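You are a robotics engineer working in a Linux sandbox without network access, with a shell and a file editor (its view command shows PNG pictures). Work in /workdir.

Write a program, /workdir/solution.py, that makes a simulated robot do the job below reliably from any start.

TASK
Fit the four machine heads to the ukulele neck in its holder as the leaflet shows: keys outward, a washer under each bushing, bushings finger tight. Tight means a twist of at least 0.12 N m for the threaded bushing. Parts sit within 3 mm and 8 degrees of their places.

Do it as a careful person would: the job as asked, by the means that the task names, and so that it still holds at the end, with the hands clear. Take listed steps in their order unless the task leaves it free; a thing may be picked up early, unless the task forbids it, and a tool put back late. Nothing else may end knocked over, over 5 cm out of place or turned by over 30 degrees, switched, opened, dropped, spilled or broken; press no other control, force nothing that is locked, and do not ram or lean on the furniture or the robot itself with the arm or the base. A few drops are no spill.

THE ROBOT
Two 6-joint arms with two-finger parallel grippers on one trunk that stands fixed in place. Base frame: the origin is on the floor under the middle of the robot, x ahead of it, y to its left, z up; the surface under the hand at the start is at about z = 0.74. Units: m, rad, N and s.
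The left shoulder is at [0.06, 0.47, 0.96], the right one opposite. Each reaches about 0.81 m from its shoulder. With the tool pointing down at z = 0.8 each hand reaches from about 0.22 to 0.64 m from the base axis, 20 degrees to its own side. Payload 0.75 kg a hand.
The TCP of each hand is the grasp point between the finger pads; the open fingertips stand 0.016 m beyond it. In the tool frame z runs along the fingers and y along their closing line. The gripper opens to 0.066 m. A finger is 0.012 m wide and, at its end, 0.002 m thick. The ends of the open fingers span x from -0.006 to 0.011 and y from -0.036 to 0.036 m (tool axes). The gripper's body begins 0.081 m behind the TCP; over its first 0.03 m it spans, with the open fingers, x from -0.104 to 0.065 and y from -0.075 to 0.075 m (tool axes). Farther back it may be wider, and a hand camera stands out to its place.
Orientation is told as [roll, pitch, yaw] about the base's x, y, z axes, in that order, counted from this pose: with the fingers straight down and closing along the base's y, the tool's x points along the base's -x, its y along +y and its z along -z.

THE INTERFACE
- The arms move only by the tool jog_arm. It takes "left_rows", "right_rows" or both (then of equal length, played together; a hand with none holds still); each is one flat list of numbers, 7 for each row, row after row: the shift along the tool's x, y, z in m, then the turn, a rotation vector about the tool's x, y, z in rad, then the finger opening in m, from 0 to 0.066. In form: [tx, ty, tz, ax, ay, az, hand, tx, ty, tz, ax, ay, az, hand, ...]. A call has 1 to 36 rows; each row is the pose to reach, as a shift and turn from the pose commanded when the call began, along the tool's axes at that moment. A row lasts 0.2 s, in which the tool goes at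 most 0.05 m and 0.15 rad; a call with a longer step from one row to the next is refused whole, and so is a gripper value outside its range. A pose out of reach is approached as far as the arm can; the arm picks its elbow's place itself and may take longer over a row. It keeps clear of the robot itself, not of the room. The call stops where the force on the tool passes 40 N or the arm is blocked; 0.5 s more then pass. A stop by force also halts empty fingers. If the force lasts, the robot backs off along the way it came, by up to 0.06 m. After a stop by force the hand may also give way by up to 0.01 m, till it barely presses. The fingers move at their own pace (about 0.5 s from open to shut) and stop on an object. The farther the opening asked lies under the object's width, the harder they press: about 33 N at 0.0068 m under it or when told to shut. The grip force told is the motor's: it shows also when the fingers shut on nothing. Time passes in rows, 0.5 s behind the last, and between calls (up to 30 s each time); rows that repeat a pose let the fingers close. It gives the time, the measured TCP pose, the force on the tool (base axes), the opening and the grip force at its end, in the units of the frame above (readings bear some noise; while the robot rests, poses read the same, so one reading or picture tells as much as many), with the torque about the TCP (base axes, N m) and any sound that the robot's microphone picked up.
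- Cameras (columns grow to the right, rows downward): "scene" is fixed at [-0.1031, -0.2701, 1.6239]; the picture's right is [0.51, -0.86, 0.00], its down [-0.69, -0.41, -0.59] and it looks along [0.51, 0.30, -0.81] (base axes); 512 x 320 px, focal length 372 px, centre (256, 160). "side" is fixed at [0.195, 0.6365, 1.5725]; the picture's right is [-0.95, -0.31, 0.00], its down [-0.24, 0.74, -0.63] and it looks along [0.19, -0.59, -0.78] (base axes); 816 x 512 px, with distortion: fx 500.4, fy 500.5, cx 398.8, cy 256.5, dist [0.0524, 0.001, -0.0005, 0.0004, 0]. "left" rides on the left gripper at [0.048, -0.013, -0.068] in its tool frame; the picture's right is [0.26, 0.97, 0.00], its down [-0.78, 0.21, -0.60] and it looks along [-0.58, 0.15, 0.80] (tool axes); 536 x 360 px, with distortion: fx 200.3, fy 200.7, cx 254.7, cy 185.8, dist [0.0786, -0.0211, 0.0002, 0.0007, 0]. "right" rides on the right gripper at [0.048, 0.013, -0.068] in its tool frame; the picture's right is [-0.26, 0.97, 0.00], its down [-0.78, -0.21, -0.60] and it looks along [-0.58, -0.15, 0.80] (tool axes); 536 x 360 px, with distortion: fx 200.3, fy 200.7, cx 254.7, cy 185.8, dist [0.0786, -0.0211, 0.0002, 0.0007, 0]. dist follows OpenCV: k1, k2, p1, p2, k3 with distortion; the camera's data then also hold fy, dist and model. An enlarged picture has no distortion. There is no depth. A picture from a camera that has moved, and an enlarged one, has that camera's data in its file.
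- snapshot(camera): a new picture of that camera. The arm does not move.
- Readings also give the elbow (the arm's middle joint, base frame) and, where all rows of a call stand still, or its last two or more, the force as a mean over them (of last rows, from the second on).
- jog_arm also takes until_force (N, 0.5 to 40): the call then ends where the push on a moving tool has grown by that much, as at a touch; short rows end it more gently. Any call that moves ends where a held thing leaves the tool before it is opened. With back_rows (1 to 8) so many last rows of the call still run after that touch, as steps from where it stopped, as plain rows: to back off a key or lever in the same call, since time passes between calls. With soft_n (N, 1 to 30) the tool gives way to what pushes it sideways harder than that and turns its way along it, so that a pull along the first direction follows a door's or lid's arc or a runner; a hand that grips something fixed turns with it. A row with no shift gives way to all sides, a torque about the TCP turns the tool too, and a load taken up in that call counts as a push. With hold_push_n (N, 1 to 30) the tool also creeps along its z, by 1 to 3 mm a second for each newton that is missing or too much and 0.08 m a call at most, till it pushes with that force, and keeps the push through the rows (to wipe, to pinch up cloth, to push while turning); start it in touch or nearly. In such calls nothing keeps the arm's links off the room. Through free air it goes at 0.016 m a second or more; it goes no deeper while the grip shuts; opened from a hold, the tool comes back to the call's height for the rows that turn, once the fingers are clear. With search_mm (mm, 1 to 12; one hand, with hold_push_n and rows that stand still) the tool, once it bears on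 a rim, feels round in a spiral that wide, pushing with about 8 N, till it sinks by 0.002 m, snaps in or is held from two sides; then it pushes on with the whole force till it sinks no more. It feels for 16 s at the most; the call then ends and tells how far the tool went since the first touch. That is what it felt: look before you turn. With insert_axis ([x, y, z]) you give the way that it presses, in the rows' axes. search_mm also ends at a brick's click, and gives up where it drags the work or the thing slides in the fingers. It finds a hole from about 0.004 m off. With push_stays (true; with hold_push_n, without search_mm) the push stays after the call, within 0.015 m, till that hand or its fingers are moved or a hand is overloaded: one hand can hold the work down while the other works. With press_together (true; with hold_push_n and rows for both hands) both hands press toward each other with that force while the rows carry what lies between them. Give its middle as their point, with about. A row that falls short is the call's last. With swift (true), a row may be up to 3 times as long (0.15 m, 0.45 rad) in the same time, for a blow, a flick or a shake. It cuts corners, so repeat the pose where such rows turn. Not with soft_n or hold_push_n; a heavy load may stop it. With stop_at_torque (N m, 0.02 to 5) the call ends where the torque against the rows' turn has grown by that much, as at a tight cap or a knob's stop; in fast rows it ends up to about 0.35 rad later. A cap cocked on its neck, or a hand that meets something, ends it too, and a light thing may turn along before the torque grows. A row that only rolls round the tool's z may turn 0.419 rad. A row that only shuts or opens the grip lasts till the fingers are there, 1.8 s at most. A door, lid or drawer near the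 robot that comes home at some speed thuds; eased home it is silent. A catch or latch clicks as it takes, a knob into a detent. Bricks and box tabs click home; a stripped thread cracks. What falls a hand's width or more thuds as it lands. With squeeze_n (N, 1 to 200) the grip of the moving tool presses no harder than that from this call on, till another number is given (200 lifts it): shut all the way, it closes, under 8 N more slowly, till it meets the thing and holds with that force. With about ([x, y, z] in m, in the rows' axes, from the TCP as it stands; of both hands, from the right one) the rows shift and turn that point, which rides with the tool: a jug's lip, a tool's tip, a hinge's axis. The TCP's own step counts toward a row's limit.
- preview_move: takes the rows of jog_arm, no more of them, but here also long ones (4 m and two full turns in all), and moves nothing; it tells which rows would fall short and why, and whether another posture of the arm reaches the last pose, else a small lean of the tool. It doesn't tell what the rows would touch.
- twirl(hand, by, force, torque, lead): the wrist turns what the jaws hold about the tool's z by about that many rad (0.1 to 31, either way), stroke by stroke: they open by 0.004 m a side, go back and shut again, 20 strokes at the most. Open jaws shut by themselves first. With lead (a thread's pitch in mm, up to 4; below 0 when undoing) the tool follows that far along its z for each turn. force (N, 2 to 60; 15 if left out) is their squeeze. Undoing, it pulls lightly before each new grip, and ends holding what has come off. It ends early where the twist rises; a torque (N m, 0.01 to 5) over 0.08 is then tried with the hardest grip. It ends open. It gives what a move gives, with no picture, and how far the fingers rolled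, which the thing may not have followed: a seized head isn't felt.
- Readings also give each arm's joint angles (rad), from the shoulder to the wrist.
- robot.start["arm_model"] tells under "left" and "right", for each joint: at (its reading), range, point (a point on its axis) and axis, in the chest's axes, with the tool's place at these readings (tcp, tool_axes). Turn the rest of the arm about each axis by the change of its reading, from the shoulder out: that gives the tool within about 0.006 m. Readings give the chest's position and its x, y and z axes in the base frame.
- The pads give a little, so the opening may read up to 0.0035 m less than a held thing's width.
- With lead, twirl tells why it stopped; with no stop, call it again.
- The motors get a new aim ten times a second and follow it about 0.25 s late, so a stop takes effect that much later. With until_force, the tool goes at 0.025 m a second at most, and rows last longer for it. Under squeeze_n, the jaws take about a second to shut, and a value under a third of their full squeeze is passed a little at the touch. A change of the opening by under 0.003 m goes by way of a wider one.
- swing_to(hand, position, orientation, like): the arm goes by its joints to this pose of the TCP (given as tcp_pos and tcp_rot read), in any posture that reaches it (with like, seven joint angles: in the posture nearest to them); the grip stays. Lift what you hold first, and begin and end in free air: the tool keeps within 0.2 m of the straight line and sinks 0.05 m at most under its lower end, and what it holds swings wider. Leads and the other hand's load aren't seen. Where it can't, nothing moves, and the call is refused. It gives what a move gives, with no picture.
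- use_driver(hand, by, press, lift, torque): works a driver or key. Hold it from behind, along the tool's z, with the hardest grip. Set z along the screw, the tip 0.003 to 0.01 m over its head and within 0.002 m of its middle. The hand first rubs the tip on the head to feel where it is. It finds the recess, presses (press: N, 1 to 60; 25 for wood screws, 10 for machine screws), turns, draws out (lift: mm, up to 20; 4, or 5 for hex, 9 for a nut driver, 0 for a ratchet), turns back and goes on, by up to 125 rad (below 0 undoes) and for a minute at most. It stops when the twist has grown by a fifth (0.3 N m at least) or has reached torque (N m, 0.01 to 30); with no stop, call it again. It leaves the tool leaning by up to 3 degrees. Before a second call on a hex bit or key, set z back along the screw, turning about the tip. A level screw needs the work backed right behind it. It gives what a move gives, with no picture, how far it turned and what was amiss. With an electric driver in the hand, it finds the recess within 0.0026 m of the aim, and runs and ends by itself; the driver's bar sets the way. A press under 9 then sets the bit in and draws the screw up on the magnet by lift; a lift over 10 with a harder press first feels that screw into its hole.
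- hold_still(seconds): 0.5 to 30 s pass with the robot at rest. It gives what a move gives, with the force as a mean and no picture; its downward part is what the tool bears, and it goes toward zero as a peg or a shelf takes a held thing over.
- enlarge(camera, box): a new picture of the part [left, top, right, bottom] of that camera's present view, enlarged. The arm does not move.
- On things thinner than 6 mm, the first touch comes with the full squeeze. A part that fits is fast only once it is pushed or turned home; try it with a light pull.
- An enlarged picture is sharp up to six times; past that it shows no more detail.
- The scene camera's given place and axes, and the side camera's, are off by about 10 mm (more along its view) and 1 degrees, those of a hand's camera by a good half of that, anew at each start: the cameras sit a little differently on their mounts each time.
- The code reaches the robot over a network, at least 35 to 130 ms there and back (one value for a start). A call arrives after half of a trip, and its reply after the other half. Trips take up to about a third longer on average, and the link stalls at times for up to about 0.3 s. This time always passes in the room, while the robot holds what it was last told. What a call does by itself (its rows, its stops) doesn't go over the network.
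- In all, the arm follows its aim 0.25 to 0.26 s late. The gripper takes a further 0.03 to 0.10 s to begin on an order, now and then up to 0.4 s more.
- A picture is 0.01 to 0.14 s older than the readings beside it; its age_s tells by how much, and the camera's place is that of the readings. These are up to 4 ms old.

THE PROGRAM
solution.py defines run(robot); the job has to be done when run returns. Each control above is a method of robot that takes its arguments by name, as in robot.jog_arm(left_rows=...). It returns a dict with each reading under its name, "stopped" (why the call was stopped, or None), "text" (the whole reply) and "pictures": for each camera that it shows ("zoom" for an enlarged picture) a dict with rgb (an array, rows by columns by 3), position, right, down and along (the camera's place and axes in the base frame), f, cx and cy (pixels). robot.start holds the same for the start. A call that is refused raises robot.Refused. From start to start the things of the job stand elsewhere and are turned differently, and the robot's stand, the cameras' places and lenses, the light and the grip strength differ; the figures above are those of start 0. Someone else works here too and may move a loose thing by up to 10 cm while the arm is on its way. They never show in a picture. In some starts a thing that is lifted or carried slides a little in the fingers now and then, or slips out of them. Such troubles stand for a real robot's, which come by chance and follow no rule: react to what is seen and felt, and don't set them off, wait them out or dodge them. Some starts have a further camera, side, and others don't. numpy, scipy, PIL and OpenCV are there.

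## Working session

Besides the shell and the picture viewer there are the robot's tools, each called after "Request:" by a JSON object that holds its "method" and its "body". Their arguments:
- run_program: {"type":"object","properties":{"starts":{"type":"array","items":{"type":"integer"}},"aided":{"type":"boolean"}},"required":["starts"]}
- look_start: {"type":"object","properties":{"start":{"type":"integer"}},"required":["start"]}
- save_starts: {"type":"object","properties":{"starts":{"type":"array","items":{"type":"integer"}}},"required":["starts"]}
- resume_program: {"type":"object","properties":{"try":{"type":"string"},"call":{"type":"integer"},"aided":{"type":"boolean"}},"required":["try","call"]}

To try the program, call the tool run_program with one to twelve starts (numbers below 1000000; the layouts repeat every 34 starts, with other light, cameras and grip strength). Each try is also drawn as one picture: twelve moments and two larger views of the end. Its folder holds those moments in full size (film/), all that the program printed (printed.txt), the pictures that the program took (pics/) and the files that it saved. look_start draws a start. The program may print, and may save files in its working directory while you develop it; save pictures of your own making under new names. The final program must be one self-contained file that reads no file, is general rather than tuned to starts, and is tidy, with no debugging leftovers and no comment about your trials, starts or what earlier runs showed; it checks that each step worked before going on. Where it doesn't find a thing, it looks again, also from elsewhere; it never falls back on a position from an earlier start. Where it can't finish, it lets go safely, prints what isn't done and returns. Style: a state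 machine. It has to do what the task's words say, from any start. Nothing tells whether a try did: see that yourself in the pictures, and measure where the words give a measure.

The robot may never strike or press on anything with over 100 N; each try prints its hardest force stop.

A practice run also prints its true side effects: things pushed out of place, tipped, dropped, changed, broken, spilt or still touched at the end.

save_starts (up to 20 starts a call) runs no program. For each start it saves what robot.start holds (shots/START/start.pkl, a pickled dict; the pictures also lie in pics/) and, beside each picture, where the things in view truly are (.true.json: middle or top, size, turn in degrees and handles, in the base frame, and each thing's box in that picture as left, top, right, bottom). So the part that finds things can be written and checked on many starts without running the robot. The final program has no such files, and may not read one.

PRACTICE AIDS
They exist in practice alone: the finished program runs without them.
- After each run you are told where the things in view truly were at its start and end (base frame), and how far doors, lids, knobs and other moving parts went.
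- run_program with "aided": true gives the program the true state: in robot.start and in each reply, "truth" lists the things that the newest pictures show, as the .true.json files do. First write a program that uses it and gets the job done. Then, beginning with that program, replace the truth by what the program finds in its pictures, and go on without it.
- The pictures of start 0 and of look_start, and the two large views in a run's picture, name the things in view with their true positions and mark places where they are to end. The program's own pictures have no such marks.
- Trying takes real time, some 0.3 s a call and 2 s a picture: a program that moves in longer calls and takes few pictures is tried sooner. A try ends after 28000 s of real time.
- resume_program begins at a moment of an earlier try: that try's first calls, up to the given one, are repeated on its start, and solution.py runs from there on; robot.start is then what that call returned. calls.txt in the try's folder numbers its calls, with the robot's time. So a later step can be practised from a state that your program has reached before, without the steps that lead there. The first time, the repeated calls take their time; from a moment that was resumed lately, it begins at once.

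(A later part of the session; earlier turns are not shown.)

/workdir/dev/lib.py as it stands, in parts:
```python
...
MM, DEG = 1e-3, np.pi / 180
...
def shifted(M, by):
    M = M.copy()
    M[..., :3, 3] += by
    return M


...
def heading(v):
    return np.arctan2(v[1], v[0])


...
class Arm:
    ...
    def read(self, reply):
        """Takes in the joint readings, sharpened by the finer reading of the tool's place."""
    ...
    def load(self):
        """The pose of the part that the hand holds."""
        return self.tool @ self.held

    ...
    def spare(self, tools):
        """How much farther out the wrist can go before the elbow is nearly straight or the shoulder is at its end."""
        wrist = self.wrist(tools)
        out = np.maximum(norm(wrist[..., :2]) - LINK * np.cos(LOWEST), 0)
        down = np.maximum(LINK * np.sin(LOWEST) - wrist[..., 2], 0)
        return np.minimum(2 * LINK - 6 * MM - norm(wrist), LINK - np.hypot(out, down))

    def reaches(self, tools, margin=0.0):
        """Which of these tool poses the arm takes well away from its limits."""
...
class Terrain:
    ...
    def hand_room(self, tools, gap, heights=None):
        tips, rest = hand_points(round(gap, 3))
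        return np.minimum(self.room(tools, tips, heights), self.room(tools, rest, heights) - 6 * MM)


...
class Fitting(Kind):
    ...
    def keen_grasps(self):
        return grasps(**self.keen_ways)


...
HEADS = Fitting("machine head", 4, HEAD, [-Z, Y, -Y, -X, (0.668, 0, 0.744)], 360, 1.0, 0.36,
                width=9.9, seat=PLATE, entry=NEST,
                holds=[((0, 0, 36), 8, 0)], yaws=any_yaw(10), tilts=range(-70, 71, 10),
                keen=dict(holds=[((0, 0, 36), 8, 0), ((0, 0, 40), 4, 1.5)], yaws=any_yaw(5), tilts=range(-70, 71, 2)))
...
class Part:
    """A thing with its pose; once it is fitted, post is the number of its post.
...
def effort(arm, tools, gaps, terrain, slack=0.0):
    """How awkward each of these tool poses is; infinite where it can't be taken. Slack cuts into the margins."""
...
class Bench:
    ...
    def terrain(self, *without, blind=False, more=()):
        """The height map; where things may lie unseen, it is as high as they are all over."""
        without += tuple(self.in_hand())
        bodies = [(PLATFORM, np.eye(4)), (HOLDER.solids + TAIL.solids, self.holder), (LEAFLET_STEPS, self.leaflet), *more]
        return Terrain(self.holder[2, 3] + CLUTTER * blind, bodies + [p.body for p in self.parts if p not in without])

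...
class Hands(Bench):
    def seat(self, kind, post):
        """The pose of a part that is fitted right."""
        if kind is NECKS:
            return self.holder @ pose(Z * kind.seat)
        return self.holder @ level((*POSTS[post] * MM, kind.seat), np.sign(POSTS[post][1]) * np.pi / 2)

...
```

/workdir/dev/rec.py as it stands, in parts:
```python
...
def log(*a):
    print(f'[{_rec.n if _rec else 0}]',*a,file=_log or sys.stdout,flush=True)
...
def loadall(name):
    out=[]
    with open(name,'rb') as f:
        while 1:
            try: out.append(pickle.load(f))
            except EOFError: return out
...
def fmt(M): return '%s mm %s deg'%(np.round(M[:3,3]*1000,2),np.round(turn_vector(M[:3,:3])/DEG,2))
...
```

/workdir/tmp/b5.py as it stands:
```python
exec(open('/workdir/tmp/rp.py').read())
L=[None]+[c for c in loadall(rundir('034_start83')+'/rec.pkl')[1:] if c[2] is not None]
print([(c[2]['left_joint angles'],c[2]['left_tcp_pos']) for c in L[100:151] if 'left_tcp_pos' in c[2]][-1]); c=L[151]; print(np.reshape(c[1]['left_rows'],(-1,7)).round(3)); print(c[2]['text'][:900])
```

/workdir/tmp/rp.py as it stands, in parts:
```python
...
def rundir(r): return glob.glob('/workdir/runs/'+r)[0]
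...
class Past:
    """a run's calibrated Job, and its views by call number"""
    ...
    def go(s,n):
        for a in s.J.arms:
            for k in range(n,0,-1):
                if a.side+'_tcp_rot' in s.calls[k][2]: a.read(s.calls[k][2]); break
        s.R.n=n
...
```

```bash
cd /workdir && cat src/p7_bench.py; cat src/p2b_things.py
```

```text
# ---------------------------------------------------------------------------------------------
# The bench: both arms, and what is known of the things on it
# ---------------------------------------------------------------------------------------------

TABLE, CLUTTER = 0.74, 55 * MM
# Half the size of the patch of table that one picture is searched in.
TILE = np.array([0.075, 0.115])
# The corners of the part of the table that things may be put down on, from the holder that is screwed to it.
FREE_TABLE = np.array([(-0.24, -0.28), (0.08, 0.3)])


def around(radius):
    return np.array(list(itertools.product((-1, 1), (-1, 1), (0, 0.6)))) * radius


class Bench:
    def __init__(self, robot):
        self.arms = [Arm(robot, "left"), Arm(robot, "right")]
        self.out, self.parts = set(self.arms), []
        self.holder = self.leaflet = None
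        self.surveys = 0

    def loose(self, kind):
        return [part for part in self.parts if part.kind is kind and part.post is None]

    def fitted(self, kind, post=0):
        return next((part for part in self.parts if part.kind is kind and part.post == post), None)

    def open_posts(self, kind):
        return [post for post in range(kind.count) if not self.fitted(kind, post)]

    def missing(self, kinds):
        return [kind for kind in kinds if sum(part.kind is kind for part in self.parts) < kind.count]

    def terrain(self, *without, blind=False, more=()):
        """The height map; where things may lie unseen, it is as high as they are all over."""
        without += tuple(self.in_hand())
        bodies = [(PLATFORM, np.eye(4)), (HOLDER.solids + TAIL.solids, self.holder), (LEAFLET_STEPS, self.leaflet), *more]
        return Terrain(self.holder[2, 3] + CLUTTER * blind, bodies + [p.body for p in self.parts if p not in without])

    def travel(self, arm, goal, blind=False):
        load = carry(arm.held, arm.part.kind.shape.points[::5]) if arm.part else None
        margin = 25 * MM if blind or arm.part and arm.part.kind is NECKS else 12 * MM
        arm.move(*route(arm, goal, self.terrain(blind=blind), load, margin))

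    def park(self, arm):
        if arm in self.out:
            rest = pose((0.3, 0.45 * arm.sign, 1.0), attitude(-0.2 * arm.sign))
            arm.move(arm.within_reach(shifted(arm.tool, Z * max(0.0, 0.95 - arm.tool[2, 3]))), rest)
            self.out.remove(arm)

    def use(self, arm):
        for other in self.arms:
            if other is not arm:
                self.park(other)
        self.out.add(arm)

    def vantages(self, arm, point, distances, offs, yaws, tilts):
        """The tool poses from which an arm can safely look at a point."""
        bearing = heading(point - arm.chain.shoulder)
        tools = np.array([vantage(arm, point, distance, bearing + yaw * DEG, tilt * DEG, off * DEG)
                          for distance, off, yaw, tilt in itertools.product(distances, offs, yaws, tilts)])
        room = self.terrain(blind=True).hand_room(tools, WIDE)
        return tools[arm.reaches(tools, 0.005) & (room > 25 * MM) & (tools[:, 0, 3] > 0.17)]

    # Finding the holder and the leaflet, and calibrating the arms on the holder

    def sight_holder(self, arm, guess, rough):
        view = arm.look(carry(guess, HOLDER.solids[1].corners * (1.7 if rough else 1.05)))
        (x, y, z), yaws = guess[:3, 3], heading(guess[:, 0]) + np.arange(-12, 13, 3) * DEG
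        rests = [M for rise in ((-0.012, 0, 0.012) if rough else (0,)) for M in spun(pose(Z * (z + rise)), yaws)]
        matches = Plan(view, (x - 0.05, y - 0.05), (x + 0.05, y + 0.05), z + NEST * MM, 2.5 * MM).scan(HOLDER, rests, 0.1)
        return view, Fit([view], HOLDER, matches[0][1] if matches else guess, [0.02] * 3 + [0.1] * 3,
                         [8, 6, 6, 5, 5, 4, 4, 3, 3, 2, 1.5, 1, 0.7, 0.7])

    def sight_leaflet(self, arm):
        view = arm.look(self.holder[:3, 3] + np.vstack([at(box(60, 350, -250, 450), z) for z in (0, 120)]))
        shifts = np.mgrid[0.05:0.3:0.007, -0.2:0.35:0.01, 0:1].reshape(3, -1).T
        plane = Plan(view, (0.4, -0.6), (1.2, 0.9), self.holder[2, 3], 4 * MM, 4)
        _, match = plane.best(LEAFLET, [level(self.holder[:3, 3], yaw * DEG) for yaw in range(-130, -49, 2)], shifts)
        return Fit([view], LEAFLET, match, [0.01, 0.01, 0.003, 0.01, 0.01, 0.03], [10, 8, 6, 5, 4])

    def find_holder(self):
        """Looks for the holder and the leaflet from on high; returns the calibration that this begins."""
        arm = self.arms[0]
        self.use(arm)

        def face(point, yaw):
            arm.move(arm.within_reach(vantage(arm, point, 0.35, yaw, 12 * DEG, 19 * DEG)), opening=WIDE)

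        for x, y, yaw in ((0.48, 0.06, -0.3), (0.46, -0.06, -0.6), (0.48, 0.2, -0.1), (0.4, 0.06, 0.0)):
            face(np.array([x, y, TABLE]), yaw)
            plane = Plan(arm.look(), (0.25, -0.3), (0.7, 0.35), TABLE + NEST * MM, 2.5 * MM)
            for _, match in plane.scan(HOLDER, spun(pose(Z * TABLE), np.arange(-138, -41, 4) * DEG), 0.25)[:1]:
                face(match[:3, 3], yaw)
                view, fit = self.sight_holder(arm, match, True)
                log('holder', round(_, 2), round(fit.quality, 2), fmt(fit.pose))  #dev
                if fit.quality > 0.4:
                    calibration = Calibration(self.arms, match)
                    calibration.add(arm, view, fit)
                    self.holder = calibration.holder
                    leaflet = self.sight_leaflet(arm)
                    log('leaflet', round(leaflet.quality, 2), round(leaflet.length, 2), fmt(leaflet.pose))  #dev
                    if leaflet.quality > 0.55 and leaflet.length > 0.5:
                        self.leaflet = level((*leaflet.pose[:2, 3], TABLE), heading(leaflet.pose[:, 0]))
                        return calibration
        raise Setback("the holder and its leaflet weren't found")

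    def calibrate(self):
        calibration = self.find_holder()
        beside = inverse(self.holder) @ self.leaflet
        for arm in self.arms:
            self.use(arm)
            arm.grip(WIDE)
            tools = self.vantages(arm, self.holder[:3, 3] + Z * NEST * MM, (0.17, 0.22, 0.28), (14, 24),
                                  range(-140, 141, 20), (-15, 0, 15, 30, 42))
            views = []
            for tool in varied(arm, tools, 7) + varied(arm, tools[1::2], 4):
                self.travel(arm, tool, blind=True)
                view, fit = self.sight_holder(arm, self.holder, len(views) < 2)
                log(arm.side, 'q %.2f len %.2f' % (fit.quality, fit.length), fmt(inverse(self.holder) @ fit.pose))  #dev
                if fit.quality > 0.4 and fit.length > 0.5:
                    calibration.add(arm, view, fit)
                    self.holder, self.leaflet = calibration.holder, calibration.holder @ beside
                    views.append(view)
                if len(views) == 7:
                    break
            if len(views) < 4:
                raise Setback(f"the {arm.side} hand's camera doesn't see the holder well")
            calibration.add_fingers(arm, views)
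            self.holder, self.leaflet = calibration.holder, calibration.holder @ beside
        log('chi', [norm(calibration.misses(k, calibration.values)).round(1) for k in (0, 1)], fmt(self.holder), fmt(self.leaflet))  #dev

    # Finding the loose things

    def watch(self, point, slant):
        """Takes a camera high over a point, as nearly as it can at that slant; returns its arm."""
        for arm in self.arms[::-1 if point[1] < 0.1 else 1]:
            tools = self.vantages(arm, point, (0.3,), (12,), range(-75, 76, 15), range(-20, 50, 5))
            if len(tools):
                cameras = tools @ arm.eye
                cost = abs(np.arccos(unit(cameras[:, :3, 3] - point)[:, 2]) - slant) + 0.3 * abs(cameras[:, 0, 0])
                self.use(arm)
                if arm.opening < WIDE:
                    arm.grip(WIDE)
                self.travel(arm, tools[cost.argmin()], blind=True)
                return arm
        return None

    def ground(self, *without):
        """The height map of what a loose part may lie on."""
        return self.terrain(*without, *(part for part in self.parts if part.post is None and part.kind.small))

    def spot(self, view, kind, middle, half, ground, floor=0.0):
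        """The good fits of a kind of thing in a patch of the table, at about some height over it."""
        eye, floor, fits = view.camera[:3, 3], ground.table + floor, []
        rises = np.unique(ground.heights[abs(ground.heights - floor) < 0.03]) - floor if kind.small else [0]
        plane = Plan(view, middle[:2] - half, middle[:2] + half, floor + kind.outline.middle[2], kind.grain,
                     90 if kind.small else 200)
        for lies in kind.lies:
            for score, match in plane.scan(kind.outline, [shifted(M, Z * floor) for M in lies], 0.36)[:5]:
                if kind.small and not view.grey(kind.shape, match):
                    continue
                ray, points = (eye - match[:3, 3]) / (eye[2] - match[2, 3]), carry(match, kind.shape.points[::3])
                points[:, :2] += 0.3 * (carry(match, kind.shape.middle) - points)[:, :2]
                points[:, 2] -= points[:, 2].min() - floor
                fits += [kind.fit(view, shifted(match, ray * rise)) for rise in rises
                         if abs(ground.above(points + ray * rise, ground.heights).min()) < 1.5 * MM]
        return [fit for fit in fits if fit.merit > 0.85 * kind.least]

    def blockers(self, *without):
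        return [(LEAFLET_STEPS[::3], self.leaflet)] + [p.body for p in self.parts if p.kind.small and p not in without]

    def examine(self, arm, part):
        """Takes a close look at a thing that is thought to lie there and corrects its pose; tells if it's there."""
        kind = part.kind
        view = arm.look(part.middle + (carry(part.pose, kind.shape.corners) - part.middle) * 1.15 if not kind.small
                        else part.middle + around(kind.shape.size + 0.012))
        view.blockers += self.blockers(part)
        ground = self.ground(part)
        floor = carry(part.pose, kind.shape.corners)[:, 2].min() - ground.table
        fits = [kind.fit(view, part.pose @ mix_up) for mix_up in MIX_UPS.get(kind, [np.eye(4)])]
        fits += self.spot(view, kind, part.pose[:3, 3], 19 * kind.grain, ground, floor)
        fit = max(fits, key=lambda fit: fit.evidence)
        log('examine', kind.name, 'merit %.2f len %.0f lean %.0f' % (fit.merit, fit.length * 1000, lean(fit.pose) / DEG), part.middle * 1000, fmt(inverse(part.pose) @ kind.like(fit.pose, part.pose)), [(round(lean(f.pose) / DEG), round(float(f.merit), 2)) for f in fits] if kind is BUSHINGS else ''); snap('examine', view, (kind.shape, fit.pose))  #dev
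        part.merit, part.sight = fit.merit, unit(view.camera[:3, 3] - part.middle)
        if fit.merit < kind.least or fit.length < 4 * kind.shape.size:
            return False
        part.pose = kind.like(fit.pose, part.pose)
        return True

    def second_look(self, part, arms):
        """Examines a thing from another side, where a chance likeness is gone; tells if it's there."""
        choices = []
        for arm in arms:
            tools = self.vantages(arm, part.middle, (0.2 if part.kind.small else 0.3,), (16,), range(-120, 121, 15), range(-25, 41, 5))
            sights = unit((tools @ arm.eye)[:, :3, 3] - part.middle)
            costs = abs(norm(sights - part.sight) - 0.5) + 0.5 * norm(sights - Z) + 0.2 * (arm not in self.out)
            choices += [(cost, arm, tool) for cost, tool in zip(costs, tools)]
        if not choices:
            return False
        _, arm, tool = min(choices, key=lambda choice: choice[0])
        self.use(arm)
        self.travel(arm, tool, blind=True)
        log('SECOND LOOK', part.kind.name, 'merit %.2f' % part.merit)  #dev
        return self.examine(arm, part)

    def has_rival(self, part, others=()):
        """Whether a thing is known already, or is one too many."""
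        return not self.missing([part.kind]) or part.kind.small and any(
            other.kind.small and norm((other.middle - part.middle)[:2]) < 0.012 for other in (*self.parts, *others))

    def take_stock(self, arm, view, kinds, point, half, floors=(0.0,)):
        """Adds the things that a view shows round a point and a close look bears out; returns those left in doubt."""
        view.blockers.append(self.blockers()[0])
        ground, hand = self.ground(), view.blockers[:1]
        fits = [fit for kind in kinds for floor in floors for fit in self.spot(view, kind, point, half, ground, floor)]
        tried, doubts = [], []
        for fit in sorted(fits, key=lambda fit: -fit.evidence):
            part, view.blockers = Part(fit.kind, fit.pose), hand + self.blockers()
            if (self.has_rival(part, [other for other in tried if other.kind is part.kind])
                    or view.shows(carry(part.pose, part.kind.outline.points)).mean() < 0.75):
                continue
            tried.append(part)
            log('candidate', part.kind.name, 'merit %.2f lean %.0f' % (fit.merit, lean(fit.pose) / DEG))  #dev
            if self.examine(arm, part) and not self.has_rival(part):
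                sure = not part.kind.small or part.merit > part.kind.least + (0.1 if lean(part.pose) < 5 * DEG else 0.22)
                (self.parts if sure else doubts).append(part)
        return doubts

    def find_large(self):
        """Looks for the washer board and the neck."""
        for slant, (x, y) in itertools.product((12, 28), ((0.3, -0.16), (0.3, 0.2), (0.4, 0), (0.45, -0.24), (0.42, 0.3))):
            point, kinds = np.array([x, y, self.holder[2, 3]]), self.missing((BOARDS, NECKS))
            arm = kinds and self.watch(point, slant * DEG)
            if arm:
                self.take_stock(arm, arm.look(), kinds, point + [0.04, -0.07 * (y > 0), 0], np.array([0.2, 0.25]))
        for kind in self.missing((BOARDS, NECKS)):
            raise Setback(f"the {kind.name} wasn't found")

    def sweep(self, slant, again):
        """Looks for small parts all over the table, patch by patch, until all are found.

        A second sweep reaches farther and looks on top of the holder too.
        """
        side, point = 0.08 * again, self.holder[:3, 3]
        unseen = np.mgrid[0.19:0.78:0.02, -0.38 - side:0.34 + side:0.02, point[2]:point[2] + 1].reshape(3, -1).T
        terrain, kinds = self.terrain(), [kind for kind in (HEADS, BUSHINGS, WASHERS) if self.open_posts(kind)]
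        unseen = unseen[terrain.above(unseen, terrain.heights) > (-0.07 if again else -0.03)]
        doubts = []
        while len(unseen) and self.missing(kinds):
            together = (abs(unseen[:, None, :2] - unseen[:, :2]) < TILE).all(2)
            nearest = norm(unseen - point).argmin()
            patch = together[(together.sum(1) * together[nearest]).argmax()]
            point = unseen[patch].mean(0)
            arm = self.watch(point, slant)
            if arm:
                view = arm.look(point + at(oblong(*TILE / MM + 15), 10))
                room = (unseen[:, None] + around(0.016)).reshape(-1, 3)
                seen = view.shows(room).reshape(len(unseen), -1).all(1) & (abs(unseen - point)[:, :2] < TILE + 0.03).all(1)
                patch = seen if (seen & patch).sum() > patch.sum() / 4 else seen | patch
                log('tile', point, arm.side, round(view.f), patch.sum(), len(unseen)); snap('tile', view)  #dev
                doubts += self.take_stock(arm, view, self.missing(kinds), point, TILE + 0.035, (0.0, 0.045)[:1 + again])
            unseen = unseen[~patch]
        for part in sorted(doubts, key=lambda part: -part.merit):
            if not self.has_rival(part) and self.second_look(part, self.arms) and not self.has_rival(part):
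                self.parts.append(part)

    def survey(self):
        """Finds all loose things anew."""
        self.parts = [part for part in self.parts if part.post is not None]
        self.find_large()
        for again in (False, True):
            self.sweep((12, 28, 20, 4)[self.surveys % 4] * DEG, again)
            self.surveys += 1
        log('STOCK', [(p.kind.name, np.round(p.middle * 1000).astype(int).tolist(), round(lean(p.pose) / DEG), round(float(p.merit), 2)) for p in self.parts if p.post is None])  #dev

    def stops(self, kind, steepest):
        """Poses in which a part may be put down: washers on the board's ridges, the others on the free table."""
        board, terrain = self.loose(BOARDS)[0], self.terrain()
        if kind is WASHERS:
            ridges = [board.pose @ pose(point) for point in at(RIDGES, 18)]
            return [level(M[:3, 3], yaw) for M in ridges for yaw in np.arange(0, 360, 10) * DEG
                    if not any(part.kind.small and norm(part.middle - M[:3, 3]) < 0.025 and part not in self.in_hand()
                               for part in self.parts)]
        free = (terrain.heights <= terrain.table + MM).astype(np.uint8)
        clear = cv2.distanceTransform(free, cv2.DIST_L2, 5) * terrain.GRAIN
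        low, high = self.holder[:2, 3] + FREE_TABLE
        grid = np.mgrid[max(low[0], 0.25):high[0]:0.01, low[1]:high[1]:0.01].reshape(2, -1).T
        room = clear[tuple(np.round((grid - terrain.LOW) / terrain.GRAIN).astype(int).T)] - kind.shape.size - 0.015
        merit, spots = np.where(room > 0, np.minimum(room, 0.035) - 0.15 * norm(grid - [0.33, 0]), -np.inf), []
        while len(spots) < 7 and merit.max() > -np.inf:
            spots.append(np.r_[grid[merit.argmax()], terrain.table])
            merit[norm(grid - spots[-1][:2]) < 0.07] = -np.inf
        rests = [shifted(rest, -carry(rest, kind.shape.middle) * [1, 1, 0]) for rest in kind.rests if lean(rest) < steepest]
        return [level(spot, yaw) @ rest for spot in spots for rest in rests for yaw in np.arange(0, 360, 30) * DEG]

    def in_hand(self):
        return [arm.part for arm in self.arms if arm.part]
# Each thing's origin lies on its underside; the holder's and the neck's amid the four posts.
POSTS = np.array([(27, 23), (27, -23), (-27, 23), (-27, -23)], float)
RIDGES = np.array([(x, -25) for x in (-67.5, -22.5, 22.5, 67.5)])
PLATE, NEST, BODY, POST, HEADSTOCK, WASHER_TOP, BARREL, HEX = 18.0, 24.0, 16.0, 50.0, 14.0, 1.6, 7.0, 13.5
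UPPER = ("upper",)


def holder_shape():
    pockets = [prism(oblong(15.36, 12.38, post), PLATE, NEST) for post in POSTS]
    return Shape([prism(oblong(52, 40.5), PLATE, NEST, pockets), prism(box(-70.3, 74.5, -79.5, 79.5), 0, PLATE, rims=UPPER)],
                 [drawn(at(ring(11.8, post * [1, 60.25 / 23]), PLATE)) for post in POSTS]
                 + [drawn(at([(-72, y), (-130, y)], PLATE), False) for y in (-45, 45)], step=2.5)


def tail_shape():
    cheeks = [prism(box(-375, -335, *edges), PLATE, 44, rims=UPPER) for edges in ((-39.5, -32), (32, 39.5))]
    return Shape([prism(box(-385, -70.3, -45, 45), 0, PLATE, rims=UPPER),
                  prism(box(-375, -335, -32, 32), PLATE, PLATE + BODY, rims=UPPER), *cheeks], step=3)


def head_shape():
    """The key points along x."""
    stem = [at(ring(2.1, (0, 10.3), 12), x)[:, [2, 0, 1]] for x in (11.7, 26.6)]
    key = mirrored([(26.6, 3.7), (36.1, 11.5), (43.3, 9.8), (45.3, 6.4)])
    return Shape([prism(oblong(11.7, 14.7, radius=4.4), 0, BODY), prism(ring(5.7), BODY, 23.5, rims=UPPER),
                  prism(ring(4.95), 23.5, 40, rims=()), prism(ring(4.95), 46.5, 48, rims=()),
                  prism(ring(4.95), 48, POST, top=ring(3.8), rims=UPPER), Solid(*stem, rims=()),
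                  prism(key, 8.7, 12.8)], step=1.2)


def neck_shape():
    outline = mirrored([(-71, 23), (-63.8, 25.8), (-49.7, 38.7), (0, 37.8), (46, 40.3), (55.2, 39), (68.1, 6)])
    frets = -78 - 520 * (1 - 2 ** (-np.arange(1, 15) / 12))
    return Shape([prism(outline, 0, HEADSTOCK, [prism(ring(7.05, post), 0, HEADSTOCK) for post in POSTS], UPPER),
                  prism(mirrored([(-377.5, 26.4), (-78, 22)]), 0, 24.9, rims=UPPER),
                  prism(box(-78, -74, -22, 22), 21, 27.6, rims=UPPER)],
                 [drawn(at([(x + side, -21), (x + side, 21)], 25.6), False) for x in frets for side in (-0.9, 0.9)],
                 step=2.5)


def board_shape():
    return Shape([prism(oblong(90, 55), 0, 10, rims=UPPER)]
                 + [prism(oblong(3.75, 20, ridge), 10, 18, rims=UPPER) for ridge in RIDGES]
                 + [prism(ring(4, (x, 28), 16), 10, 18, rims=UPPER) for x, _ in RIDGES], step=3)


def bushing_shape():
    """The hexagon's corners lie on x, so its flats face y."""
    return Shape([prism(ring(9.82, corners=6), BARREL, HEX, [prism(ring(5.2), BARREL, HEX, rims=UPPER)]),
                  prism(ring(5.75), 0, BARREL, [prism(ring(5.2), 0, BARREL, rims=("lower",))])], step=0.8)


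def leaflet_shape():
    """The lower half of the leaning card with its print, from the middle of its foot; it leans along y."""
    lines = [[(-211, 140), (-211, 0), (211, 0), (211, 140)], [(-202, 139.5), (202, 139.5)],
             *([(x, 7), (x, 139.5)] for x in (-101, 51)),
             [(152, 52), (57, 52), (57, 79), (152, 79), (152, 89), (196, 89), (196, 40), (152, 40)]]
    return Shape([], [drawn(at(line, 0) @ turn(X * 60 * DEG).T, False) for line in lines], step=6)


HOLDER, TAIL, HEAD, NECK = holder_shape(), tail_shape(), head_shape(), neck_shape()
BOARD, BUSHING, LEAFLET = board_shape(), bushing_shape(), leaflet_shape()
LEAFLET_STEPS = [prism(box(-215, 215, y - 3, 195), 0, (y + 8) * np.tan(60 * DEG)) for y in range(0, 150, 8)]
POST_TOP = Shape([prism(ring(4.95), 32, 40, rims=()), *HEAD.solids[3:5]], step=0.6)
WASHER = Shape([prism(ring(10.5, corners=40), 0, WASHER_TOP, [prism(ring(6.47, corners=40), 0, WASHER_TOP)])])


def hand_solids(gap):
    """Each finger's tip and root, in the tool frame."""
    solids = []
    for side in (-1, 1):
        def section(x0, x1, y0, y1, z):
            return at(box(x0, x1, *sorted(side * (gap / MM / 2 + np.array([y0, y1])))), z)
        knuckle = section(-12.2, 14.7, 2.9, 15.6, -15)
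        solids += [Solid(knuckle, section(-1.4, 8.5, 0, 1.7, 16)), Solid(section(-37, 30, 3, 42, -75), knuckle)]
    return solids


# The point between the pads' ends that hovering steers, in the tool frame.
PAD = np.array([3.5, 0, 12]) * MM
# The gripper's rail, its two cameras and the wrist, in the tool frame.
PALM = [prism(box(-27, 22, -75, 75), -103, -75), prism(box(25, 67, -25, 25), -100, -64),
        prism(box(-112, -30, -30, 30), -142, -93), prism(oblong(40, 40), -250, -103)]
# The platform that carries the arms, in the base frame.
PLATFORM = [prism(box(-200, 178, -800, 800), 0, 830)]
```

```bash
cd /workdir && cat > tmp/g1.py <<'EOF'
exec(open('/workdir/tmp/rp.py').read())
P=Past('035_start107'); J=P.J; P.go(280)
print(fmt(J.holder),fmt(J.leaflet))
for fitted in ([],[0,1,3]):
    J.parts=[]
    for p in fitted:
        q=Part(HEADS,J.seat(HEADS,p)); q.post=p; J.parts.append(q)
    T=J.terrain()
    for name,G in (('plain',HEADS.grasps),('keen',HEADS.keen_grasps[0])):
      for arm in J.arms:
        tools=J.seat(HEADS,2)@G
        out=[]
        for slack in (0,2,4,6,8):
            e=effort(arm,tools,(HEADS.opening,HEADS.width),T,slack*MM); out.append((slack,int(np.isfinite(e).sum()),round(float(e.min()),1)))
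        print(fitted,name,arm.side,out)
T=J.terrain()
for arm in J.arms:
    tools=J.seat(HEADS,2)@HEADS.keen_grasps[0]
    up=(tools[:,2,2]<-np.cos(65*DEG))&(abs(tools[:,2,1])<.2); tools=tools[up]
    sp=np.minimum(arm.spare(tools),arm.spare(shifted(tools,Z*.04))); room=T.hand_room(tools,HEADS.opening,T.fine)
    ok=arm.reaches(tools,-0.02)
    for r0 in (-4,0,4,8):
        m=(room>r0*MM)&ok; k=np.where(m,sp,-1).argmax(); print(arm.side,'room>',r0,'best spare %.1f'%(sp[k]*1000),'tilt %.0f yaw %.0f'%(np.arccos(-tools[k,2,2])/DEG,heading(-tools[k,:3,0])/DEG), 'fing heading %.0f'%(heading(tools[k,:3,2])/DEG))
EOF
python3 tmp/g1.py; grep -E "PLAN machine" tmp/fake5.txt | cut -c1-160; python3 -c "
import pickle;H,L=pickle.load(open('/workdir/tmp/holders2.pkl','rb'))
import numpy as np
for s in sorted(H): print(s,np.round(H[s][:3,3]*1000), np.round(L[s][:3,3]*1000) if s in L else None, round(float(np.degrees(np.arctan2(L[s][1,0],L[s][0,0])))) if s in L else '')"
```

```text
[555.79  23.91 740.45] mm [  0.     0.   -89.51] deg [691.87 124.53 740.59] mm [  0.     0.   -84.53] deg
[] plain left [(0, 32, 1.3), (2, 35, 1.3), (4, 38, 1.3), (6, 43, 1.3), (8, 47, 1.3)]
[] plain right [(0, 0, inf), (2, 0, inf), (4, 2, 5.9), (6, 3, 5.1), (8, 6, 5.1)]
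[] keen left [(0, 625, 1.2), (2, 728, 1.2), (4, 813, 1.2), (6, 896, 1.2), (8, 968, 1.2)]
[] keen right [(0, 3, 3.7), (2, 18, 3.6), (4, 44, 3.6), (6, 89, 3.6), (8, 134, 3.6)]
[0, 1, 3] plain left [(0, 27, 1.3), (2, 28, 1.3), (4, 31, 1.3), (6, 38, 1.3), (8, 42, 1.3)]
[0, 1, 3] plain right [(0, 0, inf), (2, 0, inf), (4, 1, 7.4), (6, 1, 7.4), (8, 1, 7.4)]
[0, 1, 3] keen left [(0, 566, 1.2), (2, 667, 1.2), (4, 747, 1.2), (6, 835, 1.2), (8, 910, 1.2)]
[0, 1, 3] keen right [(0, 2, 5.2), (2, 12, 5.0), (4, 20, 5.0), (6, 44, 5.0), (8, 66, 5.0)]
left room> -4 best spare 78.0 tilt 52 yaw -40 fing heading -40
left room> 0 best spare 75.8 tilt 50 yaw -40 fing heading -40
left room> 4 best spare 75.8 tilt 50 yaw -40 fing heading -40
left room> 8 best spare 75.8 tilt 50 yaw -40 fing heading -40
right room> -4 best spare 16.8 tilt 58 yaw 35 fing heading 35
right room> 0 best spare 16.8 tilt 58 yaw 35 fing heading 35
right room> 4 best spare 16.3 tilt 56 yaw -125 fing heading 55
right room> 8 best spare 14.8 tilt 54 yaw -125 fing heading 55
[62] PLAN machine head right post 0 cost 7.0 from [ 569.95 -268.07  764.95] lean 0 tilt 40 to [578.29  -1.42 758.  ] lean 0
[70] PLAN machine head right post 0 cost 4.7 held to [578.29  -1.42 758.  ] lean 0
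[83] PLAN machine head right post 1 cost 3.6 from [534.89 -98.14 765.02] lean 0 tilt 30 to [532.29  -1.91 758.  ] lean 0
[90] PLAN machine head right post 1 cost 2.5 held to [532.29  -1.91 758.  ] lean 0
[102] PLAN machine head right post None cost 12.8 from [ 692.07 -273.09  764.97] lean 0 tilt 40 to [306.6  190.78 740.  ] lean 0
[110] PLAN machine head right post None cost 10.4 held to [306.6  190.78 740.  ] lean 0
[117] PLAN machine head left post 2 cost 3.7 from [315.   205.33 765.  ] lean 0 tilt 30 to [577.71  52.57 758.  ] lean 0
[125] PLAN machine head left post 2 cost 2.5 held to [577.71  52.57 758.  ] lean 0
[137] PLAN machine head right post 3 cost 6.8 from [ 615.09 -157.95  765.05] lean 0 tilt 40 to [531.71  52.08 758.  ] lean 0
[146] PLAN machine head right post 3 cost 4.9 held to [531.71  52.08 758.  ] lean 0
0 [454.  19. 740.] [617. 188. 740.] -105
1 [507.  77. 740.] None 
2 [450.  19. 740.] [608. 159. 740.] -91
3 [457.  62. 740.] [646.  87. 740.] -99
4 [451.  71. 740.] [615. 238. 740.] -105
5 [555.  25. 740.] [695. 127. 740.] -87
6 [456.  18. 740.] [616.  94. 740.] -103
7 [457. 120. 740.] [612. 158. 740.] -96
8 [503.  72. 740.] [688.  87. 740.] -87
9 [507.  77. 740.] [633. 155. 740.] -91
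10 [456.  19. 740.] None 
11 [456.  19. 740.] None 
12 [499. 130. 740.] [643. 263. 740.] -81
13 [463.  17. 740.] [580. 168. 740.] -87
14 [456.  19. 740.] None 
15 [510.  64. 740.] [715.  99. 740.] -90
16 [508. -23. 740.] [679.  89. 740.] -93
17 [507.  70. 740.] None 
18 [507. 127. 740.] [650. 163. 740.] -88
19 [504.  67. 740.] [676.  74. 740.] -90
```

```bash
cd /workdir && grep -E "PLAN|SETBACK|SECOND|stopped" runs/035_start106/log.txt | cut -c1-170; grep -E "SETBACK|SECOND" runs/035_start104/log.txt | cut -c1-170; cat tmp/L.sh
```

```text
[118] SECOND LOOK bushing merit 0.62
[119] PLAN machine head left post 0 cost 2.4 from [197.11  52.41 765.65] lean 0 tilt 20 to [474.27  42.4  759.12] lean 0
[129] PLAN machine head left post 0 cost 2.6 held to [474.27  42.4  759.12] lean 0
[183] PLAN machine head left post 2 cost 6.5 from [466.54 -88.17 766.6 ] lean 0 tilt 40 to [473.9   96.4  759.12] lean 0
[194] PLAN machine head left post 2 cost 4.6 held to [473.9   96.4  759.12] lean 0
[206] PLAN machine head right post 1 cost 1.9 from [ 549.24 -130.19  765.56] lean 0 tilt 20 to [428.27  42.09 759.12] lean 0
[222] PLAN machine head right post 1 cost 1.0 held to [428.27  42.09 759.12] lean 0
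[237] PLAN machine head right post None cost 11.1 from [ 649.38 -115.62  766.13] lean 0 tilt 30 to [ 530.   -207.55  741.12] lean 0
[246] PLAN machine head right post None cost 9.7 held to [ 530.   -207.55  741.12] lean 0
[254] PLAN machine head right post 3 cost 4.4 from [ 530.   -190.75  766.12] lean 0 tilt 30 to [427.9   96.09 759.12] lean 0
[261] PLAN machine head right post 3 cost 3.3 held to [427.9   96.09 759.12] lean 0
[288] PLAN neck left post 0 cost 0.5 from [301.83 264.42 756.09] lean 1 tilt 1 to [451.09  69.25 775.12] lean 0
[298] PLAN neck left post 0 cost 0.4 held to [451.09  69.25 775.12] lean 0
[333] PLAN washer left post 0 cost 1.7 from [261.33 -84.76 759.86] lean 0 tilt 10 to [474.27  42.4  789.12] lean 0
[348] PLAN washer left post 0 cost 0.8 held to [474.27  42.4  789.12] lean 0
[389] PLAN washer right post 2 cost 6.3 from [ 261.76 -174.81  759.88] lean 0 tilt 35 to [473.9   96.4  789.12] lean 0
[402] PLAN washer right post 2 cost 5.2 held to [473.9   96.4  789.12] lean 0
[443] PLAN washer right post 1 cost 2.1 from [ 261.62 -129.87  759.66] lean 0 tilt 20 to [428.27  42.09 789.12] lean 0
[451] PLAN washer right post 1 cost 1.6 held to [428.27  42.09 789.12] lean 0
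[488] PLAN washer right post 3 cost 4.4 from [ 263.47 -219.11  760.15] lean 0 tilt 30 to [427.9   96.09 789.12] lean 0
[497] PLAN washer right post 3 cost 4.0 held to [427.9   96.09 789.12] lean 0
[536] PLAN bushing left post 0 cost 0.8 from [331.33  -8.76 747.95] lean 0 tilt 10 to [474.27  42.4  783.72] lean 0
[544] PLAN bushing left post 0 cost 0.8 held to [474.27  42.4  783.72] lean 0
[758] PLAN bushing left post 2 cost 0.1 from [243.16   0.69 747.83] lean 0 tilt 5 to [473.9   96.4  783.72] lean 0
[762] SETBACK the left arm fell short
[763] PLAN bushing left post 2 cost 0.7 from [244.5   -1.48 748.17] lean 0 tilt 5 to [473.9   96.4  783.72] lean 0
[774] PLAN bushing left post 2 cost 0.1 held to [473.9   96.4  783.72] lean 0
[961] PLAN bushing right post 1 cost 2.2 from [393.8  -90.09 747.87] lean 0 tilt 20 to [428.27  42.09 783.72] lean 0
[971] PLAN bushing right post 1 cost 1.4 held to [428.27  42.09 783.72] lean 0
[1175] PLAN bushing right post None cost 36.1 from [428.24 -47.65 747.97] lean 180 tilt 10 to [ 480.   -100.75  754.62] lean 180
[1189] PLAN bushing right post None cost 32.5 held to [ 410.   -140.75  754.62] lean 180
[1199] PLAN bushing right post None cost 32.5 from [ 410.   -140.75  747.87] lean 180 tilt 40 to [423.38 -76.6  749.63] lean 90
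[1206] PLAN bushing right post None cost 20.2 held to [ 413.38 -146.6   749.63] lean 90
[1217] PLAN bushing right post 3 cost 13.0 from [ 410.   -140.75  749.63] lean 90 tilt 45 to [427.9   96.09 783.72] lean 0
[1228] PLAN bushing right post 3 cost 5.4 held to [427.9   96.09 783.72] lean 0
[1232] SETBACK the bushing has turned in the fingers
[1234] PLAN bushing right post 3 cost 4.4 held to [427.9   96.09 783.72] lean 0
[1278] SETBACK the bushing has turned in the fingers
[1286] SETBACK no bushing can be taken to its place
[1353] SECOND LOOK bushing merit 0.60
[1354] PLAN bushing right post 3 cost 15.7 from [ 417.24 -140.49  749.85] lean 90 tilt 35 to [427.9   96.09 783.72] lean 0
[1364] PLAN bushing right post None cost 13.8 held to [415.44 -73.89 746.51] lean 69
[1379] PLAN bushing left post 3 cost 9.2 from [410.   -70.75 748.98] lean 69 tilt 34 to [427.9   96.09 783.72] lean 0
[1386] SECOND LOOK bushing merit 0.15
[1387] SETBACK the bushing doesn't lie as it seemed to
[1388] PLAN bushing left post 3 cost 16.2 from [406.54 -70.61 749.88] lean 90 tilt 35 to [427.9   96.09 783.72] lean 0
[1397] PLAN bushing left post 3 cost 7.5 held to [427.9   96.09 783.72] lean 0
[207] SECOND LOOK machine head merit 0.03
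[208] SETBACK the machine head is no longer there
#!/bin/bash
# L.sh run lo hi [exclude-regex] [include-regex]
grep -v -E "${4:-hover|stroke|STATE| q 0|base merit|held to|release}" /workdir/runs/$1/log.txt | grep -E "${5:-.}" | awk -F'[][]' -v a=$2 -v b=$3 '$2>=a && $2<=b' | sed -E 's/np.float(64|32)//g; s/ +/ /g; s/merit //; s/machine //; s/\[ /[/g; s/ \]/]/g' | cut -c1-${W:-170}
```

```bash
cd /workdir && W=150 tmp/L.sh 035_start106 1217 1290; W=150 tmp/L.sh 035_start106 755 765; python3 - <<'EOF'
exec(open('/workdir/tmp/rp.py').read())
L=loadall(rundir('035_start106')+'/rec.pkl'); calls=[None]+[c for c in L[1:] if c[2] is not None]
for n in (760,761,762): 
    c=calls[n]; print(n,c[0],c[2].get('left_joint angles'),c[2].get('left_tcp_pos'),c[2].get('text','')[:300].replace('\n',' | '))
EOF
```

```text
[1217] PLAN bushing right post 3 cost 13.0 from [410. -140.75 749.63] lean 90 tilt 45 to [427.9 96.09 783.72] lean 0
[1221] examine bushing 0.82 len 162 lean 90 [410. -140.75 749.63] [-1.08 -0.24 0.9] mm [0.01 0.15 0.01] deg [(90, 0.82), (90, 0.82)]
[1226] gap 0.0186 [-0.05 -0.03 0.11] mm [-0.1 0.03 -0.45] deg
[1228] inhand bushing 0.90 0.0186 [0.06 -0.48 0.31] mm [0.09 -0.34 0.27] deg
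[1232] inhand bushing 0.38 0.0162 [0.1 3.87 -0.52] mm [15.32 -0.57 0.58] deg
[1232] SETBACK the bushing has turned in the fingers
[1234] inhand bushing 0.38 0.0162 [0.17 0.02 -0.48] mm [0.18 -0.79 0.87] deg
[1237] inhand bushing 0.37 0.0162 [0.07 -0.02 -0.1] mm [0.06 -0.33 0.41] deg
[1239] post 0.26 len 0.028 [-0.3 -0.41 0.]
[1254] SUNK bushing right 3 0 tilt 29 [-0.28 0.51 27.24] [-0.49 0.76 24.15] BLOCKED
[1264] SUNK bushing right 3 1 tilt 29 [-0.07 0.07 29.17] [0.81 1.29 24.28] BLOCKED
[1275] SUNK bushing right 3 2 tilt 30 [0.39 -0.61 26.74] [1.02 0.41 24.35] BLOCKED
[1278] inhand bushing 0.37 0.0162 [-0.36 -3.45 3.01] mm [-15.71 1.62 -1.3] deg
[1278] SETBACK the bushing has turned in the fingers
[1280] inhand bushing 0.37 0.0162 [-0.3 1.39 7.33] mm [14.56 0.71 -0.9] deg
[1286] SETBACK no bushing can be taken to its place
[757] post 0.63 len 0.048 [0.2 -0.87 0.01]
[757] fitted bushing 0 0.80 [-0.48 0.51 0.6] lean 0.4 yaw 4.2
[758] PLAN bushing left post 2 cost 0.1 from [243.16 0.69 747.83] lean 0 tilt 5 to [473.9 96.4 783.72] lean 0
[761] examine bushing 0.67 len 160 lean 0 [243.16 0.69 747.83] [0.14 -2.55 0.34] mm [-0.01 -0. -0.1] deg [(0, 0.32), (0, 0.67)]
[762] SETBACK the left arm fell short
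[763] PLAN bushing left post 2 cost 0.7 from [244.5 -1.48 748.17] lean 0 tilt 5 to [473.9 96.4 783.72] lean 0
760 jog_arm [1.227, 0.674, 0.0, 1.468, -0.073, 0.873, -0.398] [0.2432, -0.0082, 0.7977] time: 1205.5 | left_tcp_pos: [0.2432, -0.0082, 0.7977] | left_tcp_rot: [0.107, -0.093, -1.672] | left_force: [-0.7, -1.1, 3.9] | left_torque: [0.22, 0.1, 0.02] | left_finger_gap: 0.0324 | left_grasp_force: 0.1 | left_joint angles: [1.227, 0.674, 0.0, 1.468, -0.073, 0.873, -0.398] | left_elbow: [0.1389, 0.2499, 1.15
761 enlarge None None 3.10 times; it has an f, cx and cy of its own
762 jog_arm [1.223, 0.744, 0.0, 1.449, -0.054, 0.838, -0.412] [0.2419, -0.0105, 0.7681] time: 1207.7 | left_tcp_pos: [0.2419, -0.0105, 0.7681] | left_tcp_rot: [0.086, -0.087, -1.674] | left_force: [-0.2, 2.5, 2.6] | left_torque: [0.16, -0.02, 0.01] | left_finger_gap: 0.0324 | left_grasp_force: 0.1 | left_joint angles: [1.223, 0.744, 0.0, 1.449, -0.054, 0.838, -0.412] | left_elbow: [0.1441, 0.2379, 1.1
```

```bash
cd /workdir && python3 - <<'EOF'
exec(open('/workdir/tmp/rp.py').read())
L=loadall(rundir('035_start106')+'/rec.pkl'); calls=[None]+[c for c in L[1:] if c[2] is not None]
print(calls[762][2]['text'][-700:]); print(np.round(np.reshape(calls[762][1]['left_rows'],(-1,7)),4))
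print(L[0]['arm_model']['left']['range'] if isinstance(L[0],dict) else [type(x) for x in L[0]])
import glob,re
for f in sorted(glob.glob('/workdir/runs/03[3-5]*/log.txt')):
    for l in open(f):
        if 'fell short' in l or 'stopped' in l: print(f[14:26],l[:200].strip())
EOF
W=190 tmp/L.sh 035_start104 195 215
```

```text
oint angles: [1.223, 0.744, 0.0, 1.449, -0.054, 0.838, -0.412]
left_elbow: [0.1441, 0.2379, 1.141]
left hand out of reach, approached as far as the arm can: row 6 (row 6: the arm would meet the robot's body; short by 0.009 m and 0.0 rad)
right_tcp_pos: [0.2969, -0.4474, 1.0006]
right_tcp_rot: [0.103, -0.019, 0.171]
right_force: [0.8, 0.4, 0.6]
right_torque: [0.02, -0.01, 0.0]
right_finger_gap: 0.0357
right_grasp_force: 0.0
right_joint angles: [0.007, -0.384, 0.0, 2.159, 0.106, 1.365, -0.187]
right_elbow: [0.0029, -0.47, 1.2599]
left joints allow a turn about the tool's z of: [0.0, -2.269]
chest position: [-0.0002, -0.0001, 0.96]
chest axes: [[1.0, 0.0, 0.0], [0.0, 1.0, 0.0], [0.0, 0.0, 1.0]]
[[-0.    0.    0.   -0.   -0.01 -0.    0.03]
 [-0.01 -0.    0.01  0.   -0.01 -0.    0.03]
 [-0.01 -0.    0.02  0.01 -0.01 -0.    0.03]
 [-0.   -0.    0.03  0.02 -0.   -0.    0.03]
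 [-0.   -0.01  0.03  0.02 -0.    0.    0.03]
 [ 0.   -0.01  0.04  0.02 -0.    0.    0.03]
 [ 0.   -0.01  0.04  0.02 -0.    0.    0.03]]
[<class 'str'>, <class 'dict'>, <class 'dict'>]
033_start14/ [131] SETBACK the right arm fell short
033_start14/ raise Setback(reply["stopped"] or f"the {self.side} arm fell short")
033_start14/ <run_path>.Setback: the right arm fell short
033_start15/ [140] stopped: stopped in row 12 (right hand): the held thing left the tool; the commanded pose is now the measured one
033_start15/ [140] SETBACK stopped in row 12 (right hand): the held thing left the tool; the commanded pose is now the measured one
033_start18/ [144] SETBACK the right arm fell short
034_start80/ [517] stopped: stopped in row 5 (left hand): the force on the tool passed its limit at 40 N (the readings are from after the stop); the commanded pose is now the measured one
034_start80/ [517] SETBACK stopped in row 5 (left hand): the force on the tool passed its limit at 40 N (the readings are from after the stop); the commanded pose is now the measured one
034_start83/ [151] SETBACK the left arm fell short
034_start85/ [132] stopped: stopped in row 24 (left hand): the force on the tool passed its limit at 40 N (the readings are from after the stop); the commanded pose is now the measured one
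034_start85/ [132] SETBACK stopped in row 24 (left hand): the force on the tool passed its limit at 40 N (the readings are from after the stop); the commanded pose is now the measured one
034_start85/ [137] stopped: stopped in row 4 (left hand): the force on the tool passed its limit at 40 N (the readings are from after the stop); the commanded pose is now the measured one
034_start85/ [137] SETBACK stopped in row 4 (left hand): the force on the tool passed its limit at 40 N (the readings are from after the stop); the commanded pose is now the measured one
034_start85/ [146] stopped: stopped in row 4 (left hand): the force on the tool passed its limit at 40 N (the readings are from after the stop); the commanded pose is now the measured one
034_start85/ [146] SETBACK stopped in row 4 (left hand): the force on the tool passed its limit at 40 N (the readings are from after the stop); the commanded pose is now the measured one
034_start85/ [151] stopped: stopped in row 8 (left hand): the force on the tool passed its limit at 40 N (the readings are from after the stop); the commanded pose is now the measured one
034_start85/ [151] SETBACK stopped in row 8 (left hand): the force on the tool passed its limit at 40 N (the readings are from after the stop); the commanded pose is now the measured one
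034_start85/ [156] stopped: stopped in row 6 (left hand): the force on the tool passed its limit at 40 N (the readings are from after the stop); the commanded pose is now the measured one
034_start85/ [156] SETBACK stopped in row 6 (left hand): the force on the tool passed its limit at 40 N (the readings are from after the stop); the commanded pose is now the measured one
034_start85/ [162] stopped: stopped in row 3 (left hand): the force on the tool passed its limit at 40 N (the readings are from after the stop); the commanded pose is now the measured one
034_start85/ [162] SETBACK stopped in row 3 (left hand): the force on the tool passed its limit at 40 N (the readings are from after the stop); the commanded pose is now the measured one
034_start85/ [167] stopped: stopped in row 8 (left hand): the force on the tool passed its limit at 40 N (the readings are from after the stop); the commanded pose is now the measured one
034_start85/ [167] SETBACK stopped in row 8 (left hand): the force on the tool passed its limit at 40 N (the readings are from after the stop); the commanded pose is now the measured one
035_start106 [762] SETBACK the left arm fell short
[200] SUNK head right 0 8 tilt 23 [0.33 -0.2 9.39] [-0.55 -0.29 0.64] in
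[203] fitted head 0 0.61 [-1.03 -0.53 0.26] lean 0.2 yaw 0.6
[203] PLAN head right post 2 cost 4.2 from [371.23 -238.2 763.11] lean 0 tilt 30 to [472.46 46.09 756.3] lean 0
[206] examine head 0.03 len 396 lean 0 [371.23 -238.2 763.11] [0.5 1.41 0.05] mm [-0.01 0.01 5.32] deg 
[207] SECOND LOOK head 0.03
[208] examine head 0.00 len 382 lean 0 [371.23 -238.2 763.11] [-0.81 0.58 0.] mm [-0.01 -0.01 3.54] deg 
[208] SETBACK the head is no longer there
[213] fitted head 0 0.51 [-1.5 1.07 0.81] lean 0.7 yaw -1.2
[214] fitted head 1 0.05 [-1.09 -0.26 3.24] lean 0.3 yaw -1.2
[215] fitted head 2 0.13 [0.81 0.18 3.49] lean 0.6 yaw -0.0
```

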